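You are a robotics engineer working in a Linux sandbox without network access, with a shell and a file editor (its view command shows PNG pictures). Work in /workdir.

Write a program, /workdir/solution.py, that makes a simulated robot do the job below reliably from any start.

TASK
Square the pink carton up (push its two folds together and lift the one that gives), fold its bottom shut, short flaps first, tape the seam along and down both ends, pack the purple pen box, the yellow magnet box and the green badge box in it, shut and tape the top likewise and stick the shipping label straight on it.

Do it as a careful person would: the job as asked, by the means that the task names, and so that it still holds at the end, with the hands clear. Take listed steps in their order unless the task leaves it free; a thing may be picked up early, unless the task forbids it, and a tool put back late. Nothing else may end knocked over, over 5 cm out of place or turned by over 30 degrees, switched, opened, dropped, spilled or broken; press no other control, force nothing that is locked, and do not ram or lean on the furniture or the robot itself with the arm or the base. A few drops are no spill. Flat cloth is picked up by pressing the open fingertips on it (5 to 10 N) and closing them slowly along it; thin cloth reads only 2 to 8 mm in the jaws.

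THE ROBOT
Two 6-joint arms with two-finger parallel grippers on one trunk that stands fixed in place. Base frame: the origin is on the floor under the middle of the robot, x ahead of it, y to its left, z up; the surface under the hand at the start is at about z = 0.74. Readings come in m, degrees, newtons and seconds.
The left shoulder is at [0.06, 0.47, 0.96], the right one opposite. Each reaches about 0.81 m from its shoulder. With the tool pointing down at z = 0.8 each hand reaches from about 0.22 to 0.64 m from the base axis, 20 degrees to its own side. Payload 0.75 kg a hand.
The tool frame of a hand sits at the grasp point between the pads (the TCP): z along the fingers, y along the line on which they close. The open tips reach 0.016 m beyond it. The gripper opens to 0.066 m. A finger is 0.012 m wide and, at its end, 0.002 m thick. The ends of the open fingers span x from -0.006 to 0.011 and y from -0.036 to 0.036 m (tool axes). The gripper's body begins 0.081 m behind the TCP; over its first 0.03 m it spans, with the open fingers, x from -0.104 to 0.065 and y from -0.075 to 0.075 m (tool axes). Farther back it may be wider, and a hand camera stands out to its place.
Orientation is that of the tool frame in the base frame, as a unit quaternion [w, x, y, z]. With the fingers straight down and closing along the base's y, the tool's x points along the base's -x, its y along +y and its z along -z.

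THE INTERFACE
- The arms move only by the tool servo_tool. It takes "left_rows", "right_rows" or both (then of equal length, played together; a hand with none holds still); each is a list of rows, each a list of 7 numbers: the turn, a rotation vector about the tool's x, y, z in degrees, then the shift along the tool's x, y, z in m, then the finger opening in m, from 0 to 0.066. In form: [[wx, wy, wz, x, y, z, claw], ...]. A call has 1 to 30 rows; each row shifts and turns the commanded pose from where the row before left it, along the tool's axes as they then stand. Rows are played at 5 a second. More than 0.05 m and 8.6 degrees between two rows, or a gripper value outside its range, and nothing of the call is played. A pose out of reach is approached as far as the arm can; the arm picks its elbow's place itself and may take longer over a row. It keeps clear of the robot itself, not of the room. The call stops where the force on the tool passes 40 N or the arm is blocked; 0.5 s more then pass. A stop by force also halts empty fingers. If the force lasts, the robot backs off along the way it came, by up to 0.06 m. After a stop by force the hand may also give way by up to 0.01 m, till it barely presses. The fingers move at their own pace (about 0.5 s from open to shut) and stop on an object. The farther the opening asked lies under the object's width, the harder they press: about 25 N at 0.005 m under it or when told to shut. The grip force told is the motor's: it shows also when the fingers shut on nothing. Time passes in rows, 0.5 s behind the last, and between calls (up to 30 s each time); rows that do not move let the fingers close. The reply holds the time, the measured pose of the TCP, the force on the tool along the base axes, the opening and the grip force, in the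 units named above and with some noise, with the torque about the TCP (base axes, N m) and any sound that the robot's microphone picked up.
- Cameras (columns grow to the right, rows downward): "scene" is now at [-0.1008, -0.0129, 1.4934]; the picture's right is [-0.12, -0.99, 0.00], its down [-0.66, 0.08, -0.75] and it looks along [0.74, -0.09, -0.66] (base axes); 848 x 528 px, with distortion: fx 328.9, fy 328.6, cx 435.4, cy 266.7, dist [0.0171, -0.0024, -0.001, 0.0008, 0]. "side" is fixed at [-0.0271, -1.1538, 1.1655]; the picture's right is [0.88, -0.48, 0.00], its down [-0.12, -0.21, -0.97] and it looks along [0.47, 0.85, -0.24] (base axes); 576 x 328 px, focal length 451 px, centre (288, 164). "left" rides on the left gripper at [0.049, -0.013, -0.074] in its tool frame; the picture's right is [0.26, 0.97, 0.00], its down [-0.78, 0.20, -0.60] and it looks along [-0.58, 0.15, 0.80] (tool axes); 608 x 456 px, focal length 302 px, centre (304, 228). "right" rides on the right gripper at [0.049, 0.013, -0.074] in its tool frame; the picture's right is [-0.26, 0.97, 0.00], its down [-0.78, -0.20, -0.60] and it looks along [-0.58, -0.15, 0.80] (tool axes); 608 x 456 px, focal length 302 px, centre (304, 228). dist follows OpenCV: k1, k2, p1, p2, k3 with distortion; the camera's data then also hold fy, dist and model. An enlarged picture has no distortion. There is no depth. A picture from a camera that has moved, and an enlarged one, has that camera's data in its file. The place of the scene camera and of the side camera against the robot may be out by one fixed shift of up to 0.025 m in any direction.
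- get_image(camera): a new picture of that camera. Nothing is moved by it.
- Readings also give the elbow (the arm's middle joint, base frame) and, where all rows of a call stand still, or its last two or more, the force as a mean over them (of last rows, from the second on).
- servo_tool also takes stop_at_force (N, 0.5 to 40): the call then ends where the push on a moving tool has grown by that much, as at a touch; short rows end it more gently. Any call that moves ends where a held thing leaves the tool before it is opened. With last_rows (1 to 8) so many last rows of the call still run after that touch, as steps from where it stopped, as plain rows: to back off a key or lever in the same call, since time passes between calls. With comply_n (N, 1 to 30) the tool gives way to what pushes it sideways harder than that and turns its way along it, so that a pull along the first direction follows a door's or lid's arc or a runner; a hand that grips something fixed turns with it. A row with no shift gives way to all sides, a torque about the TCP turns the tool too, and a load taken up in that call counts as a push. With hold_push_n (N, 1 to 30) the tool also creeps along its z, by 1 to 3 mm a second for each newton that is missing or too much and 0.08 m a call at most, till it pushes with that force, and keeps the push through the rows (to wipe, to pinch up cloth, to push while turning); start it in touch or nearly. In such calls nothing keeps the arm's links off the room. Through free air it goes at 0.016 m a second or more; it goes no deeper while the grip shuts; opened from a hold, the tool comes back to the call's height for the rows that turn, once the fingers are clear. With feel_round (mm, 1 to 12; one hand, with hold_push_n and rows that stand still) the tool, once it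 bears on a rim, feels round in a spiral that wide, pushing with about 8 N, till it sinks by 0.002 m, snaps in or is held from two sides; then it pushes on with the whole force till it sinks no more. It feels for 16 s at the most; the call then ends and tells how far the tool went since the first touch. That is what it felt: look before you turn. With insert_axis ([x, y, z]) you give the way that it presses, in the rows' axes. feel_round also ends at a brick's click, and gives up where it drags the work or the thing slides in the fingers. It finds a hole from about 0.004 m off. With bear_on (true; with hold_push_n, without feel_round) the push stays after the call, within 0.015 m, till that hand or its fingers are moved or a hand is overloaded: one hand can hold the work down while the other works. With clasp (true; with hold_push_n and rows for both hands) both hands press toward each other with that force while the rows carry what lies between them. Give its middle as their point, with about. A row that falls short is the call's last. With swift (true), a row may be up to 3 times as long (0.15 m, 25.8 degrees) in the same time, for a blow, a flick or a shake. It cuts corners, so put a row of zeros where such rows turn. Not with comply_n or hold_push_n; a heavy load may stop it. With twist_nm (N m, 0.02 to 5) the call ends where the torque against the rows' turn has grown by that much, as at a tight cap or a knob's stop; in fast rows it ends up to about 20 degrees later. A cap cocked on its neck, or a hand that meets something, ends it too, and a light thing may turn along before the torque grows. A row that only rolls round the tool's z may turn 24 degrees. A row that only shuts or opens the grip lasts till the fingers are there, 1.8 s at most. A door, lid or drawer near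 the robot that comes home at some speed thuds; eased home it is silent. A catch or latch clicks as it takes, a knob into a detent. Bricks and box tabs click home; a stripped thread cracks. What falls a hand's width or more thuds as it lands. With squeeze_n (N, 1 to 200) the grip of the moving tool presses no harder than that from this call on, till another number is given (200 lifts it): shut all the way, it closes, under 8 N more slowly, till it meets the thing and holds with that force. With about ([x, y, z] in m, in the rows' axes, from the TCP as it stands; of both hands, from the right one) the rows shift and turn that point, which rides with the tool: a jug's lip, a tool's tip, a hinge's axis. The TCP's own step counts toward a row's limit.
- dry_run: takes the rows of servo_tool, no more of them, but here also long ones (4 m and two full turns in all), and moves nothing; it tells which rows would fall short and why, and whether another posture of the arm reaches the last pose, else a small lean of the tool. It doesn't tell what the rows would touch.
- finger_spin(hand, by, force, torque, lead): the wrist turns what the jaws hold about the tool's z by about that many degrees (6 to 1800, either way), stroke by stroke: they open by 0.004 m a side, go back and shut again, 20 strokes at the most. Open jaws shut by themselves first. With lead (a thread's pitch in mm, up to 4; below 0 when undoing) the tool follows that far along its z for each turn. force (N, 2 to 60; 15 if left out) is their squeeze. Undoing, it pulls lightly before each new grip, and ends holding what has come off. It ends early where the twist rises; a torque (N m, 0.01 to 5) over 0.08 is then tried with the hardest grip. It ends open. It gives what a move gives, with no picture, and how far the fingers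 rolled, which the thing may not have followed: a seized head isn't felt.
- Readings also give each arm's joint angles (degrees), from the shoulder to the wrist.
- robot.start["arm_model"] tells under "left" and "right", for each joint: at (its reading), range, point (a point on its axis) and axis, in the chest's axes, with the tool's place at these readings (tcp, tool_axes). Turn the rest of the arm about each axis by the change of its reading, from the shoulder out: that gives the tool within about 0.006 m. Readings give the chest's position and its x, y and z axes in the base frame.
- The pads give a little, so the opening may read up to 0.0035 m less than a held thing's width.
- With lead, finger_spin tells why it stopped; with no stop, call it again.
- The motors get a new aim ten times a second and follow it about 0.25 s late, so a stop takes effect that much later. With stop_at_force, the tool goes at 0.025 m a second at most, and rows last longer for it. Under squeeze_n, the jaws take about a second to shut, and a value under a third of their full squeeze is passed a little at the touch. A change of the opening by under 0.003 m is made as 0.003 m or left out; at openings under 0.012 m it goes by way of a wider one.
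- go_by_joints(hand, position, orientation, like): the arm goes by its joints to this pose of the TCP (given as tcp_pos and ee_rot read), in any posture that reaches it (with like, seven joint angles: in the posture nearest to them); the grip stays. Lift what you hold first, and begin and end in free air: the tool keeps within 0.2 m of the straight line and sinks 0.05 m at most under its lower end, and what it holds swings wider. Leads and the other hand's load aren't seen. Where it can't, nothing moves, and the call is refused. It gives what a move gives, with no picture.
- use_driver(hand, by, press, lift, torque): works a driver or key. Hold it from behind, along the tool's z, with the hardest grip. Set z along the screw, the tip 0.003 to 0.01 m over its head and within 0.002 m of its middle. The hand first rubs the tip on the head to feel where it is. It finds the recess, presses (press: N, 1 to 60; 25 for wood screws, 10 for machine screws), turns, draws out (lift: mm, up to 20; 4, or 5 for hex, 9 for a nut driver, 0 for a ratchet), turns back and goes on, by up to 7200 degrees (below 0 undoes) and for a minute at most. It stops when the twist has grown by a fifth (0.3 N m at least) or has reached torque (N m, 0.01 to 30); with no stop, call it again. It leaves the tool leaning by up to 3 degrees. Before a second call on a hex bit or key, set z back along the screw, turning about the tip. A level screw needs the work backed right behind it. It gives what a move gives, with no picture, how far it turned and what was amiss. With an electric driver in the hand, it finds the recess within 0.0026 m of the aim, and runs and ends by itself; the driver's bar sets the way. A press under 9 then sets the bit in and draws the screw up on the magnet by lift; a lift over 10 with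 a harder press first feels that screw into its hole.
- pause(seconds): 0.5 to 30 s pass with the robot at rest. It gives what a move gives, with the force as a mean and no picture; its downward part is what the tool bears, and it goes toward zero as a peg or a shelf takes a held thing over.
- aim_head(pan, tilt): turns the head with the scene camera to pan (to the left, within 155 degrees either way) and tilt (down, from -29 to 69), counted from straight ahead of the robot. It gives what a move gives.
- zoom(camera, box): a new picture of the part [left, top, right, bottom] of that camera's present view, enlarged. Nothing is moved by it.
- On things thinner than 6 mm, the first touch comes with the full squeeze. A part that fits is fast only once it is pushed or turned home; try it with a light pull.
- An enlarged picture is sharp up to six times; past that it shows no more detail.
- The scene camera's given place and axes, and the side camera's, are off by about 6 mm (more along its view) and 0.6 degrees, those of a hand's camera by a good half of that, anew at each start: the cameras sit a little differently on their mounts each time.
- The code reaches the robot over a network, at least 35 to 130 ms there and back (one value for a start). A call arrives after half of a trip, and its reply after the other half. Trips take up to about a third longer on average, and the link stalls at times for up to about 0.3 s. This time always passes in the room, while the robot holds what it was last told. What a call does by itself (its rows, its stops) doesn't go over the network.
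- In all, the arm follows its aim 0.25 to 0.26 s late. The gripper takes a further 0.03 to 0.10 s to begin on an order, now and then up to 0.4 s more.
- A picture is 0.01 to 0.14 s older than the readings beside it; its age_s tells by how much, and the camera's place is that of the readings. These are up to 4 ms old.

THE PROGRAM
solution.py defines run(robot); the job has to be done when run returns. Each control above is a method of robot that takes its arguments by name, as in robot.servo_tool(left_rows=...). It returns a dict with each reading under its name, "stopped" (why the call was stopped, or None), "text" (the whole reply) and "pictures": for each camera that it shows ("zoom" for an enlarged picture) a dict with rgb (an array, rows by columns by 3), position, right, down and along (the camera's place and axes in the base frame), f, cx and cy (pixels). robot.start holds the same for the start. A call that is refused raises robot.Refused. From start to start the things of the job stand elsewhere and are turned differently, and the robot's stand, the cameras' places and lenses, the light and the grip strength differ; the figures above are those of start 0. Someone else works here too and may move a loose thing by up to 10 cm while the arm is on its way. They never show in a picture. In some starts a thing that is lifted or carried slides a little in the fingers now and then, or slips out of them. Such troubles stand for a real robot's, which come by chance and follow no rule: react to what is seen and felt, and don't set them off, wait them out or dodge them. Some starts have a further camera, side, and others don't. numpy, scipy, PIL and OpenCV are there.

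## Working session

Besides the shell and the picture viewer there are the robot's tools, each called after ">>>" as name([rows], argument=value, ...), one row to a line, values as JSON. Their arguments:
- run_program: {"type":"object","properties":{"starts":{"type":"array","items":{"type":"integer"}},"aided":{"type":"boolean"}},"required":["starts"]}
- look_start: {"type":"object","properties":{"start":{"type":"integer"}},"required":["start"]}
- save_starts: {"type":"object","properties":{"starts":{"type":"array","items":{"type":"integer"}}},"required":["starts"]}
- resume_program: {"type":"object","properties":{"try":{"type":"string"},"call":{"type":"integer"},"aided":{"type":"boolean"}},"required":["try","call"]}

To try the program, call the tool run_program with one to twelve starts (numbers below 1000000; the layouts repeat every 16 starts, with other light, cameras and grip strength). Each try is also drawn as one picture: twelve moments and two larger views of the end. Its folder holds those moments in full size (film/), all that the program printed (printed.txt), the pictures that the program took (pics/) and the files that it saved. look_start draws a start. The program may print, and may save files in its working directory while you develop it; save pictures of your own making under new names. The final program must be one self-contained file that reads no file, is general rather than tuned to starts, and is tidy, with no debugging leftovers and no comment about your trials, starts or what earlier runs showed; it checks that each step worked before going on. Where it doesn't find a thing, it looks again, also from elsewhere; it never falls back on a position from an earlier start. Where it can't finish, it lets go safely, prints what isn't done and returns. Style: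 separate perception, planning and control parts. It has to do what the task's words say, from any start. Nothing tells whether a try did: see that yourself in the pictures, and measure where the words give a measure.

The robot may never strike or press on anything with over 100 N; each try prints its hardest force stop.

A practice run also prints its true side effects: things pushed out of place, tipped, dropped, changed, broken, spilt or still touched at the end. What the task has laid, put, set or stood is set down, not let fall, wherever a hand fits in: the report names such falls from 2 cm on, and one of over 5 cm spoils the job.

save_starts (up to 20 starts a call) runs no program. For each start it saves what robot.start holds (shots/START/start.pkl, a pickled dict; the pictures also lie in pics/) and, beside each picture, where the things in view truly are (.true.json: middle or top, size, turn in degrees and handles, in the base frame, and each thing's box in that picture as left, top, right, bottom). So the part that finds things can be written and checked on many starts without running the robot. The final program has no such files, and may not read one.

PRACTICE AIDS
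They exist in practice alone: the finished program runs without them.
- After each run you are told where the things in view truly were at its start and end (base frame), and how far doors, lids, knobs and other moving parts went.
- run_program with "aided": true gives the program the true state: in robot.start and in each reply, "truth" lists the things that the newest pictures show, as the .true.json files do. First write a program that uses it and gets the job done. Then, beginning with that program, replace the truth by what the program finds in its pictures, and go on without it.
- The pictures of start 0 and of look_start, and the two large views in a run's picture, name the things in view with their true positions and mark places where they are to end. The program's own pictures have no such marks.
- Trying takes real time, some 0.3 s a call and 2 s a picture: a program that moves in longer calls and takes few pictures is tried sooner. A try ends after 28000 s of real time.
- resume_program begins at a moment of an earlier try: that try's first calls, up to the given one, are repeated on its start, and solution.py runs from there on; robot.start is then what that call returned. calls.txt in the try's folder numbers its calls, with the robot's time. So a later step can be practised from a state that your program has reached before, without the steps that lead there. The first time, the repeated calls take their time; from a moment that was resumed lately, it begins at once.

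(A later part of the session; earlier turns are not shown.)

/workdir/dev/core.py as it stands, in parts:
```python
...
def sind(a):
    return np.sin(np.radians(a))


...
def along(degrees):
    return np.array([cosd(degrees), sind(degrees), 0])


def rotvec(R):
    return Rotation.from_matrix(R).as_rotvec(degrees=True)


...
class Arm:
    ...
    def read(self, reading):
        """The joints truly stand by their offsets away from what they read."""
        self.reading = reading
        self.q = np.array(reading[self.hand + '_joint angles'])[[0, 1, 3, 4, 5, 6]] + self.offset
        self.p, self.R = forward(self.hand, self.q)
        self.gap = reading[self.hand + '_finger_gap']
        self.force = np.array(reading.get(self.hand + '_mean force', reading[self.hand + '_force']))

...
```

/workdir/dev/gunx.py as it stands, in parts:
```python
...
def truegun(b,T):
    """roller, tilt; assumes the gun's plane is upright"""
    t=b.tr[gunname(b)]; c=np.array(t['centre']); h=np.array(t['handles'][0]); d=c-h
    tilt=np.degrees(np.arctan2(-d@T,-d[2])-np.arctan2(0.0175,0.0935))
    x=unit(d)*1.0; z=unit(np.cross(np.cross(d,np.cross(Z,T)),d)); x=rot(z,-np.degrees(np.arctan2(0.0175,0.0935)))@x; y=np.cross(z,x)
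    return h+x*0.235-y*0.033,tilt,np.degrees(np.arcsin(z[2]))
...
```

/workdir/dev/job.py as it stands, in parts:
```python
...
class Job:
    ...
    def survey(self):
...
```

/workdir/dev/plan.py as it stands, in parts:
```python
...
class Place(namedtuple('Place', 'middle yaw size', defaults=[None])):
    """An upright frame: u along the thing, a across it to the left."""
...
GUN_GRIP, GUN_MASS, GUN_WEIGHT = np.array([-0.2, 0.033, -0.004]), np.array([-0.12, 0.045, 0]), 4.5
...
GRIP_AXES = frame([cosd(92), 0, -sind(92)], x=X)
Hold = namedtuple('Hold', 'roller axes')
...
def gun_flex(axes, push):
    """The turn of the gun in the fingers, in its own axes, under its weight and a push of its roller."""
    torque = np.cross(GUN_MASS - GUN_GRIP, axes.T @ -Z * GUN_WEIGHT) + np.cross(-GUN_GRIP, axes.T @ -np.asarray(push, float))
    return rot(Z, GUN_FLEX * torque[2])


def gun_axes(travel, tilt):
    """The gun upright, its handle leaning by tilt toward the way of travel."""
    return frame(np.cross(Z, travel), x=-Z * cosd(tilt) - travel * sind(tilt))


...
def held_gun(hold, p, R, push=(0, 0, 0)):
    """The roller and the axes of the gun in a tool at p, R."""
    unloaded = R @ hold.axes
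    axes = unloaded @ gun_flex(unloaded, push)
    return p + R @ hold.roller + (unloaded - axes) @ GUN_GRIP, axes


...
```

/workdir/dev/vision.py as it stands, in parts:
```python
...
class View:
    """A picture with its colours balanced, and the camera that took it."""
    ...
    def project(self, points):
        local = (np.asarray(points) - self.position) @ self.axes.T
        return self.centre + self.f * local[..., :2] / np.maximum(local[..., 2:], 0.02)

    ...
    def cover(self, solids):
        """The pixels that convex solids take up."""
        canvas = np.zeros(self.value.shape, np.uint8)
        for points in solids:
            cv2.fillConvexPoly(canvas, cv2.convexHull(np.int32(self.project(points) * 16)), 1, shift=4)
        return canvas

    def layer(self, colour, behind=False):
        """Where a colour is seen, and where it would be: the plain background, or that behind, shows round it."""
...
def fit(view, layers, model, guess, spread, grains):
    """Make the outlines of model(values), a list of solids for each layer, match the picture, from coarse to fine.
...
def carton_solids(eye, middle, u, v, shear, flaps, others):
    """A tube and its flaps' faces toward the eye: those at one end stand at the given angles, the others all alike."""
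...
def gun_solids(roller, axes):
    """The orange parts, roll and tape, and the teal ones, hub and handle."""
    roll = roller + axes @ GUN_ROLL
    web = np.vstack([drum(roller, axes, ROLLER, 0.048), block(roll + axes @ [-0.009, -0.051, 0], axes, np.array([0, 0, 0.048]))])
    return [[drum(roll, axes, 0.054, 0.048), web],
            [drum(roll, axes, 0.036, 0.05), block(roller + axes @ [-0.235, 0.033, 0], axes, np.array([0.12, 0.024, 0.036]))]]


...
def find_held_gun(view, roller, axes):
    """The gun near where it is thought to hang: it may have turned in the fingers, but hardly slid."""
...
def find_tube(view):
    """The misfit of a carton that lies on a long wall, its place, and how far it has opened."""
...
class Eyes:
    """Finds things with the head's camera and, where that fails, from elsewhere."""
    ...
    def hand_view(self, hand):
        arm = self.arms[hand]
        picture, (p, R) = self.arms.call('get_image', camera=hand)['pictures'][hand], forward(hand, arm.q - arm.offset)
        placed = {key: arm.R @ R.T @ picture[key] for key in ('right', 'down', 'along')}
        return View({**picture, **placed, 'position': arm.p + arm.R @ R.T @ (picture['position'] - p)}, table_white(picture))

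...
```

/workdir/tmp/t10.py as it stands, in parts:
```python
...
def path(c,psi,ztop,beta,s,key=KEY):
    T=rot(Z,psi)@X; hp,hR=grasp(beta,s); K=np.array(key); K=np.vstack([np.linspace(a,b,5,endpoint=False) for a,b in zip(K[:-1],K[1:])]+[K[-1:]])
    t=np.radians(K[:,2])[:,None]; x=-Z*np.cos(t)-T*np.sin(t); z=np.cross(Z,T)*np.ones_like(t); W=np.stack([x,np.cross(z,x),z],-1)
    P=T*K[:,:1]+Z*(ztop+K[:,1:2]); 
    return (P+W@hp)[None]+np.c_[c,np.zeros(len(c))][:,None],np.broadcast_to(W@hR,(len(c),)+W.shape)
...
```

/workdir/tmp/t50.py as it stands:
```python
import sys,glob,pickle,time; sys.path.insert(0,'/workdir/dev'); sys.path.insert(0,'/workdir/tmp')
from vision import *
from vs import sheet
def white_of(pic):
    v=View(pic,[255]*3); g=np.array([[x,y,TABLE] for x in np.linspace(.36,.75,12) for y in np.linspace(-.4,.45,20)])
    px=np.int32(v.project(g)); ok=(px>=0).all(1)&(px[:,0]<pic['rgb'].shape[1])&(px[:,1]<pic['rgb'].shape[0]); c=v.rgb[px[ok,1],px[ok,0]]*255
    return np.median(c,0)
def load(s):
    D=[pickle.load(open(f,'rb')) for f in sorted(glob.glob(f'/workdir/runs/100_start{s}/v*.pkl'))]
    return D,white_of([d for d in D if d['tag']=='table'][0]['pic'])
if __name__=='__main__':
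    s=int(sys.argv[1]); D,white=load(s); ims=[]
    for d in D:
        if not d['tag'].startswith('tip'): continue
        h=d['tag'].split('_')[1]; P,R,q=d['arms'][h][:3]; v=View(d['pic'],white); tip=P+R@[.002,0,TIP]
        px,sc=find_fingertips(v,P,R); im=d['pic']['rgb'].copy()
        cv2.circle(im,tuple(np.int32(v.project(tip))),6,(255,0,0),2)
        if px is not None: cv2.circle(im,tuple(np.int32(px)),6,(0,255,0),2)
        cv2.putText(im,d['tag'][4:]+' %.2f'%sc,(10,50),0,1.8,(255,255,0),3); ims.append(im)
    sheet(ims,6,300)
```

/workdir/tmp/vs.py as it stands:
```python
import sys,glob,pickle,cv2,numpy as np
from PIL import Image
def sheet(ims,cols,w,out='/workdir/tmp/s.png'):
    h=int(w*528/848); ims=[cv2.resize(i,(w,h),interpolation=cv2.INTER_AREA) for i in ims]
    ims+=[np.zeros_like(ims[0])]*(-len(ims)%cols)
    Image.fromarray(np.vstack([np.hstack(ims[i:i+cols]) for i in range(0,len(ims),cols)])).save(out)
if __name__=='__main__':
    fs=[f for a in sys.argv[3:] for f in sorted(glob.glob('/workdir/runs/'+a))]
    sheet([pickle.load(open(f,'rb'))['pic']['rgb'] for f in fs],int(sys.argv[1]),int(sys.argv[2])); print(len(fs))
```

View /workdir/runs/101_start32/film.png

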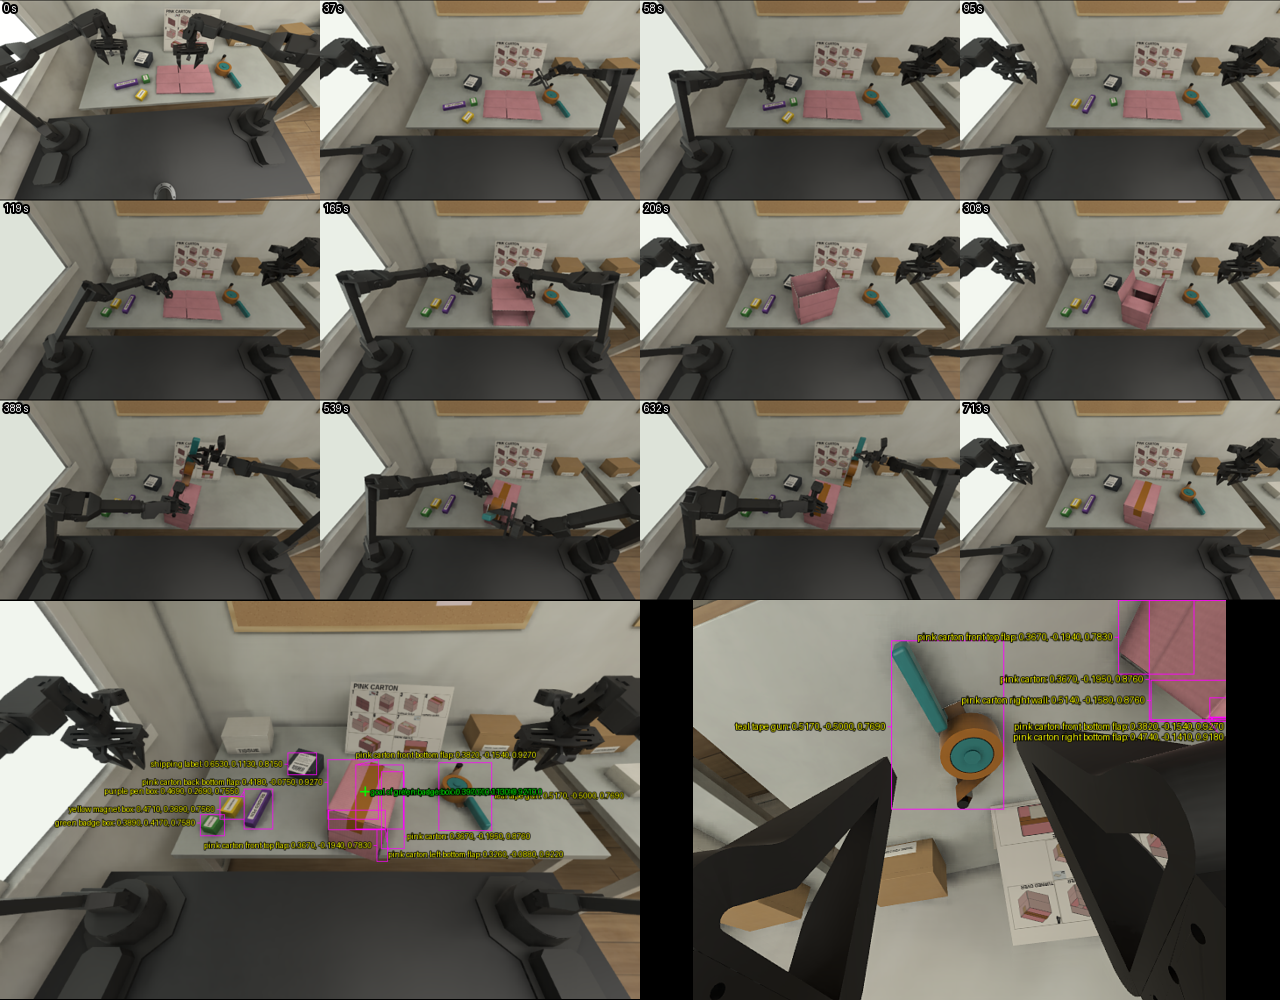

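```bash
cd /workdir; ls runs/101_start32/ | head -30; ls runs/101_start32/pics | head -5; ls runs/101_start32/film
```

```text
calls.txt
clear_table.pkl
film
film.png
log.txt
long.pkl
long2.pkl
long3.pkl
pics
printed.txt
seal.pkl
short.pkl
solution.py
stand_up.pkl
survey.pkl
v046.pkl
v047.pkl
v048.pkl
v049.pkl
v055.pkl
v064.pkl
v070.pkl
v079.pkl
v085.pkl
v094.pkl
v095.pkl
v096.pkl
v106.pkl
v107.pkl
v137.pkl
000_left.json
000_left.png
000_right.json
000_right.png
000_scene.json
00_0s.png
01_37s.png
02_58s.png
03_95s.png
04_119s.png
05_165s.png
06_206s.png
07_308s.png
08_388s.png
09_539s.png
10_632s.png
11_713s.png
```

```bash
cd /workdir; cat > tmp/t61.py <<'EOF'
import sys,glob,pickle; sys.path.insert(0,'/workdir/dev')
from vision import *
np.set_printoptions(precision=1,suppress=True,linewidth=200)
run=sys.argv[1]
for f in sorted(glob.glob(f'/workdir/runs/{run}/v*.pkl')):
    d=pickle.load(open(f,'rb')); p,R,q,gap=d['arms']['right']
    g=[t for n,t in d['truth'].items() if 'gun' in n]
    if not g or not .015<gap<.03: continue
    t=g[0]; c=np.array(t['centre']); h=np.array(t['handles'][0])
    cl,hl=R.T@(c-p),R.T@(h-p); dd=cl-hl
    print(f[-8:-4],'handle in tool',hl*1000,'centre',cl*1000,'inplane %.1f'%(np.degrees(np.arctan2(dd[1],dd[0]))+np.degrees(np.arctan2(.0175,.0935))),'pivot %.1f'%np.degrees(np.arctan2(dd[2],dd[0])),'tool y',R[:,1]*10)
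EOF
python3 tmp/t61.py 101_start32
```

```text
v177 handle in tool [-10.4 -79.6 328.4] centre [-97.8 -47.2 346.1] inplane 170.3 pivot 168.5 tool y [-0.1 10.   0. ]
v178 handle in tool [-10.4 -79.6 328.4] centre [-97.8 -47.2 346.1] inplane 170.3 pivot 168.5 tool y [-0.1 10.   0. ]
v218 handle in tool [-38.8  -9.7  -3. ] centre [ 55.2 -22.2  -4.9] inplane 3.0 pivot -1.1 tool y [-9.   3.4  2.6]
v220 handle in tool [-35.1  -9.   -6.2] centre [ 58.6 -23.2  -2.9] inplane 2.0 pivot 2.0 tool y [-9.1  3.2  2.6]
v223 handle in tool [-32.6  -4.1  -6.6] centre [ 58.  -31.   -2.9] inplane -5.9 pivot 2.4 tool y [-8.8  3.1  3.5]
v226 handle in tool [-26.   -9.4  -6. ] centre [ 67.7 -22.5  -2.7] inplane 2.6 pivot 2.0 tool y [-9.1  3.2 -2.6]
v229 handle in tool [-23.9  -9.1  -6. ] centre [ 69.  -23.3  -3.3] inplane 1.9 pivot 1.7 tool y [-8.5  3.1 -4.3]
v274 handle in tool [-40.  -10.5  -3.6] centre [ 55.  -23.   -4.6] inplane 3.1 pivot -0.6 tool y [-9.   3.4  2.6]
v276 handle in tool [-39.6 -10.4  -4.1] centre [ 54.5 -23.2  -5.3] inplane 2.9 pivot -0.7 tool y [-9.1  3.2  2.7]
v279 handle in tool [-38.2  -3.2  -4.5] centre [ 52.3 -30.2  -4.3] inplane -6.0 pivot 0.2 tool y [-8.8  3.1  3.7]
v282 handle in tool [-31.  -10.3  -5.2] centre [ 62.1 -24.4  -5.4] inplane 2.0 pivot -0.2 tool y [-9.2  3.1 -2.4]
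v284 handle in tool [-29.2  -9.1  -4.7] centre [ 64.4 -24.2  -6.2] inplane 1.5 pivot -0.9 tool y [-8.6  3.1 -4.1]
v289 handle in tool [-26.9  -7.2  -4.2] centre [ 67.  -22.7  -6.8] inplane 1.2 pivot -1.6 tool y [-7.6  2.7 -5.9]
v292 handle in tool [-25.1  -3.3  -4.6] centre [ 67.4 -22.8  -7.4] inplane -1.3 pivot -1.7 tool y [-6.   2.2 -7.7]
v295 handle in tool [-24.7  -2.5  -4.3] centre [ 68.1 -22.9  -6.4] inplane -1.8 pivot -1.3 tool y [-6.   2.1 -7.7]
v297 handle in tool [-24.4  -5.1  -4.7] centre [ 70.  -17.6  -7.5] inplane 3.1 pivot -1.7 tool y [-6.3  2.1 -7.5]
v299 handle in tool [-23.2  -3.8  -5.1] centre [ 70.9 -17.3  -7.4] inplane 2.4 pivot -1.4 tool y [-4.9  1.7 -8.6]
v302 handle in tool [-23.5  -5.7  -5.1] centre [ 71.2 -13.8  -7.6] inplane 5.7 pivot -1.5 tool y [-4.6  1.6 -8.7]
v304 handle in tool [-21.4  -7.6  -4.3] centre [73.6 -9.5 -8.6] inplane 9.4 pivot -2.6 tool y [-4.2  1.5 -8.9]
v306 handle in tool [-22.9  -9.5  -3.9] centre [ 71.7 -10.5  -8.6] inplane 10.0 pivot -2.8 tool y [-5.4  1.9 -8.2]
v308 handle in tool [-22.5  -9.5  -4.3] centre [ 72.7 -10.   -9. ] inplane 10.3 pivot -2.8 tool y [-6.   2.1 -7.7]
v350 handle in tool [-40.  -10.2  -3. ] centre [ 54.9 -23.2  -3.4] inplane 2.8 pivot -0.2 tool y [-9.   3.4  2.6]
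v352 handle in tool [-40.   -9.8  -2.5] centre [ 54.  -22.5  -2.6] inplane 2.9 pivot -0.1 tool y [-9.1  3.2  2.6]
v355 handle in tool [-39.4  -3.8  -3.9] centre [ 52.2 -30.6  -3.1] inplane -5.7 pivot 0.5 tool y [-8.8  3.   3.6]
v358 handle in tool [-31.1  -9.8  -3.1] centre [ 62.3 -23.9  -2.9] inplane 2.0 pivot 0.2 tool y [-9.2  3.2 -2.5]
v360 handle in tool [-29.8  -9.9  -3.3] centre [ 64.5 -23.8  -3.5] inplane 2.2 pivot -0.1 tool y [-8.6  3.  -4.2]
v364 handle in tool [-27.1  -6.2  -2.7] centre [ 66.4 -23.2  -4.3] inplane 0.3 pivot -1.0 tool y [-7.6  2.8 -5.9]
v367 handle in tool [-25.5  -3.   -3.8] centre [ 67.4 -22.5  -5. ] inplane -1.3 pivot -0.7 tool y [-6.   2.2 -7.7]
v370 handle in tool [-25.3  -2.3  -3.7] centre [ 67.8 -22.5  -4.2] inplane -1.6 pivot -0.3 tool y [-5.9  2.1 -7.8]
v372 handle in tool [-24.7  -4.8  -3.6] centre [ 69.3 -17.7  -4.8] inplane 2.8 pivot -0.7 tool y [-6.3  2.  -7.5]
v374 handle in tool [-24.5  -4.6  -4. ] centre [ 69.7 -17.8  -4.5] inplane 2.6 pivot -0.3 tool y [-4.9  1.7 -8.6]
v377 handle in tool [-22.7  -6.   -3.5] centre [ 71.9 -12.8  -4.6] inplane 6.5 pivot -0.7 tool y [-4.6  1.6 -8.7]
v379 handle in tool [-21.2  -8.2  -2.8] centre [73.4 -8.2 -5.1] inplane 10.6 pivot -1.4 tool y [-4.2  1.5 -9. ]
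v381 handle in tool [-22.5  -9.8  -3.1] centre [73.1 -8.7 -4.9] inplane 11.2 pivot -1.1 tool y [-5.3  1.9 -8.2]
v383 handle in tool [-22.6 -10.2  -3.4] centre [72.4 -9.  -4.6] inplane 11.3 pivot -0.8 tool y [-6.   2.1 -7.7]
```

```bash
cd /workdir; cat runs/101_start32/pics/000_right.json | head -c 900; echo; head -5 runs/101_start32/calls.txt | cut -c1-200; ls shots | head -30
```

```text
{"position": [0.2719, -0.1349, 1.1009], "right": [0.2509, 0.9679, -0.02], "down": [0.7841, -0.191, 0.5905], "along": [0.5677, -0.1638, -0.8068], "f": 301.5, "cx": 304.0, "cy": 228.0, "age_s": 0.033}
1 1.6 s go_by_joints
2 3.4 s go_by_joints
3 4.6 s aim_head
4 4.7 s get_image
5 4.8 s zoom
0
1
10
11
12
13
14
15
2
3
4
5
6
7
8
9
```

>>> save_starts(starts=[20,23,26,28,32])

```text
shots/20: start.pkl, pics/000_scene.true.json, pics/000_right.true.json, pics/000_left.true.json, pics/000_side.true.json
shots/23: start.pkl, pics/000_scene.true.json, pics/000_right.true.json, pics/000_left.true.json, pics/000_side.true.json
shots/26: start.pkl, pics/000_scene.true.json, pics/000_right.true.json, pics/000_left.true.json, pics/000_side.true.json
shots/28: start.pkl, pics/000_scene.true.json, pics/000_right.true.json, pics/000_left.true.json, pics/000_side.true.json
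shots/32: start.pkl, pics/000_scene.true.json, pics/000_right.true.json, pics/000_left.true.json, pics/000_side.true.json
```

```bash
cd /workdir; cat > tmp/t62.py <<'EOF'
from t50 import *
import types
np.set_printoptions(precision=3,suppress=True,linewidth=220)
ims=[]
for s in (20,23,26,28,32):
    st=pickle.load(open(f'/workdir/shots/{s}/start.pkl','rb'))
    if s==32:
        import job; j=pickle.load(open('/workdir/runs/101_start32/survey.pkl','rb'))['job']; off={h:j.hands[h].offset for h in HANDS}
        d=pickle.load(open('/workdir/runs/101_start32/v047.pkl','rb')); sv=View(d['pic'],d['white'],d['cam'])
    else:
        D,_=load(s); T={d['tag']:d for d in D}; white,cam,off=pickle.load(open(f'/workdir/runs/100_start{s}/cal.pkl','rb')); sv=View(T['table']['pic'],white,cam)
    t0=find_tube(sv)
    for h in HANDS:
        arm=Arm(h,st); arm.offset=off[h]; arm.read(st)
        fake=types.SimpleNamespace(call=lambda *a,**k:st); A=type('A',(),{'__getitem__':lambda s_,k:arm,'call':lambda s_,*a,**k:st})()
        v=Eyes(A).hand_view(h)
        def solids(x): 
            pl=Place(np.array([x[0],x[1],TABLE+CARD+WIDTH/2*sind(x[3])]),x[2]); return [carton_solids(v.position,pl.middle,pl.u,Z,x[3],{},0)]
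        x,m=fit(v,[v.layer('pink')],solids,[*t0[1].middle[:2],t0[1].yaw,t0[2]],[.02,.02,10,.1],(.012,.005,.002,.001))
        print(s,h,'d',(x[:2]-t0[1].middle[:2])*1000,'dyaw %.1f'%(x[2]-t0[1].yaw),'misfit %.3f'%m,'off',off[h])
        im=st['pictures'][h]['rgb'].copy(); c=v.cover(solids(x)[0]); im[cv2.morphologyEx(c,cv2.MORPH_GRADIENT,np.ones((2,2)))>0]=(0,255,0); ims.append(cv2.resize(im,None,fx=.6,fy=.6))
cv2.imwrite('/workdir/tmp/s.png',np.vstack([np.hstack(ims[0::2]),np.hstack(ims[1::2])])[...,::-1])
EOF
cd tmp; python3 t62.py | grep -v tube
```

```text
20 left d [3.237 1.995] dyaw 1.4 misfit 0.004 off [-1.526  0.033  0.02   3.576  1.377  0.   ]
20 right d [ 190.899 -248.165] dyaw 3.4 misfit 1.002 off [-0.823 -0.012  0.547  1.64  -0.282  0.   ]
23 left d [ 6.101 -2.642] dyaw -0.2 misfit 0.007 off [ 1.858 -0.056 -0.413 -1.667 -2.155 -0.   ]
23 right d [3.095 2.635] dyaw 0.6 misfit 0.005 off [ 0.611  0.075 -0.014 -4.044  0.704  0.   ]
26 left d [6.687 3.671] dyaw 0.7 misfit 0.005 off [ 0.222  0.109 -0.131 -1.095  0.539 -0.   ]
26 right d [ 204.289 -224.432] dyaw -27.3 misfit 1.002 off [-0.021 -0.016  0.078  0.62  -1.08   0.   ]
28 left d [1.305 2.326] dyaw 2.6 misfit 0.004 off [-0.989  0.077 -0.212  2.222  0.441 -0.   ]
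28 right d [5.364 2.559] dyaw 1.9 misfit 0.041 off [-0.863 -0.055  0.772  1.49  -1.626  0.   ]
32 left d [ -2.818 -11.599] dyaw -0.9 misfit 0.002 off [ 0.148  0.138  0.255 -1.412  2.369  0.   ]
32 right d [ 2.112 -1.139] dyaw 1.2 misfit 0.017 off [-1.09  -0.079  0.396  3.115  1.634  0.   ]
```

View /workdir/tmp/s.png

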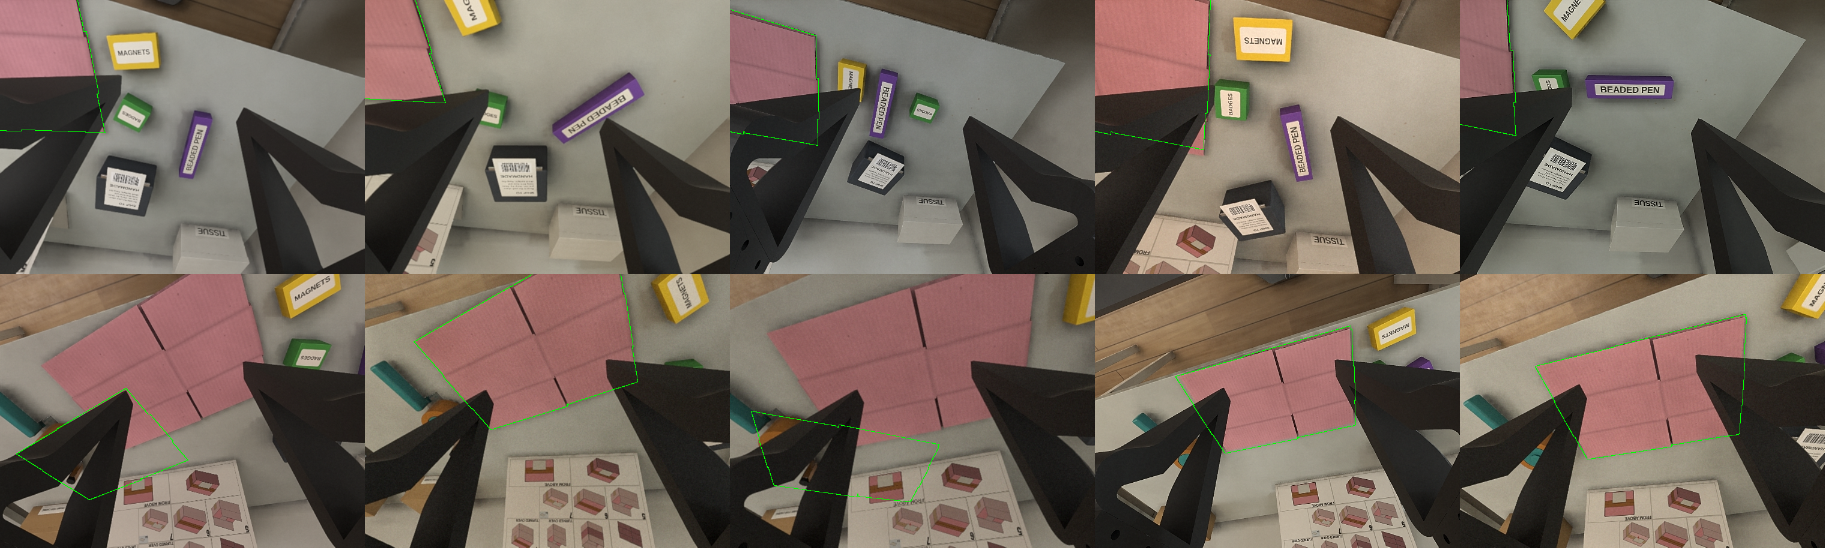

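```bash
cd /workdir; cat > tmp/t63.py <<'EOF'
import sys,glob,pickle; sys.path.insert(0,'/workdir/dev')
from vision import *
np.set_printoptions(precision=1,suppress=True,linewidth=200)
for f in sorted(glob.glob('/workdir/runs/0[89]*/v*_gun.pkl')):
    d=pickle.load(open(f,'rb')); p,R,q,gap=d['arms']['right']
    g=[t for n,t in d['truth'].items() if 'gun' in n]
    if not g or not .015<gap<.03: continue
    t=g[0]; c=np.array(t['centre']); h=np.array(t['handles'][0])
    cl,hl=R.T@(c-p),R.T@(h-p); dd=cl-hl
    print(f[14:],'handle',hl*1000,'inplane %.1f'%(np.degrees(np.arctan2(dd[1],dd[0]))+np.degrees(np.arctan2(.0175,.0935))),'pivot %.1f'%np.degrees(np.arctan2(dd[2],dd[0])),'len %.1f'%(np.linalg.norm(dd)*1000),'q',np.round(q))
print(rotvec(gun_flex(gun_axes(-X,-15),(0,0,0))),rotvec(gun_flex(gun_axes(-X,-15),(-3.7,0,-1.5))),rotvec(gun_flex(gun_axes(-X,15),(0,0,-6))),rotvec(gun_flex(gun_axes(-X,54),(0,0,-6))),rotvec(gun_flex(gun_axes(-X,56),(0,0,0))),rotvec(gun_flex(gun_axes(-X,58),(4.2,0,-1.5))))
EOF
python3 tmp/t63.py
```

```text
085_start15/v386_gun.pkl handle [-31.8  -1.3 -19. ] inplane 2.6 pivot 3.6 len 94.4 q [ 11.  37.  75. -73. -60.  78.]
086_start15/v365_gun.pkl handle [-38.2  -1.1 -18.5] inplane 1.6 pivot 4.9 len 94.4 q [ 11.  37.  75. -74. -60.  79.]
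089_start0/v179_gun.pkl handle [-58.7 -25.9 -17.6] inplane 3.7 pivot 6.3 len 95.2 q [ 13.  25.  80. -76. -54.  86.]
089_start12/v185_gun.pkl handle [-21.    5.6 -10.8] inplane 3.0 pivot 1.4 len 95.1 q [ 14.  28.  74. -79. -56.  90.]
089_start2/v175_gun.pkl handle [-65.8 -28.4 -15.2] inplane -2.1 pivot 6.3 len 95.2 q [ 13.  20.  87. -73. -53.  82.]
089_start2/v354_gun.pkl handle [-64.5 -28.7 -16.1] inplane -1.9 pivot 5.6 len 95.0 q [ 12.  31.  87. -70. -60.  72.]
091_start12/v165_gun.pkl handle [-26.4   3.7  -9.8] inplane 4.2 pivot -2.4 len 95.2 q [  9.  32.  66. -82. -56.  94.]
091_start12/v376_gun.pkl handle [-25.9   3.   -9.8] inplane 3.8 pivot -1.2 len 95.1 q [ 10.  23.  98. -67. -61.  68.]
[0.  0.  0.3] [0.  0.  5.1] [ 0.   0.  -0.2] [0.  0.  4.5] [ 0.   0.  -2.8] [ 0.   0.  -5.7]
```

```bash
cd /workdir; cat > tmp/t64.py <<'EOF'
import sys,glob,pickle,types; sys.path.insert(0,'/workdir/dev')
from vision import *
import gunx,cart
np.set_printoptions(precision=1,suppress=True,linewidth=200)
run=sys.argv[1]; ims=[]
for k in sys.argv[2:]:
    d=pickle.load(open(f'/workdir/runs/{run}/v{k}.pkl','rb')); p,R,q,gap=d['arms']['right']; v=View(d['pic'],d['white'],d['cam'])
    hold=Hold(GRIP_AXES.T@-GUN_GRIP,GRIP_AXES.T); roller,axes=held_gun(hold,p,R)
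    u=along(-21); B=np.array([u,along(69),Z]); r2,a2=find_held_gun(v,roller,axes)
    P,tl,ro=gunx.truegun(types.SimpleNamespace(tr=d['truth']),-u)
    print(k,'seen-model',B@(r2-roller)*1000,'true-model',B@(P-roller)*1000)
    im=d['pic']['rgb'].copy()
    for so,col in zip(gun_solids(r2,a2),((0,255,0),(255,0,255))): im[cv2.morphologyEx(v.cover(so),cv2.MORPH_GRADIENT,np.ones((2,2)))>0]=col
    x=int(v.project(roller+axes@GUN_MASS)[0]); ims.append(im[:,max(0,x-150):max(0,x-150)+300])
cv2.imwrite('/workdir/tmp/s.png',np.hstack(ims)[...,::-1])
EOF
python3 tmp/t64.py 101_start32 218 220 276 226 284
```

```text
   held [ 1. -0.  0.] [ 0.9  0.2 -0.3] 0.25
218 seen-model [-1.3  1.1 -0.2] true-model [-2.3  3.2  6.8]
   held [-0.  0. -0.] [-0.7  3.9  9.4] 0.27
220 seen-model [ 31.   14.5 -10.7] true-model [-0.1 14.1  2.1]
   held [ 2. -0. -0.] [-0.7  0.2 -4.1] 0.48
276 seen-model [-13.4   0.1   5. ] true-model [-0.8  5.4  7.1]
   held [ 0. -0.  0.] [-0.3  3.9 -1.5] 0.25
226 seen-model [-5.5 13.2 -0.2] true-model [ 4.5 14.5 -6.5]
   held [-0.  0.  0.] [-0.5  0.9 -1.5] 0.16
284 seen-model [-5.3  2.4 -1.2] true-model [10.6  4.2 -1.7]
```

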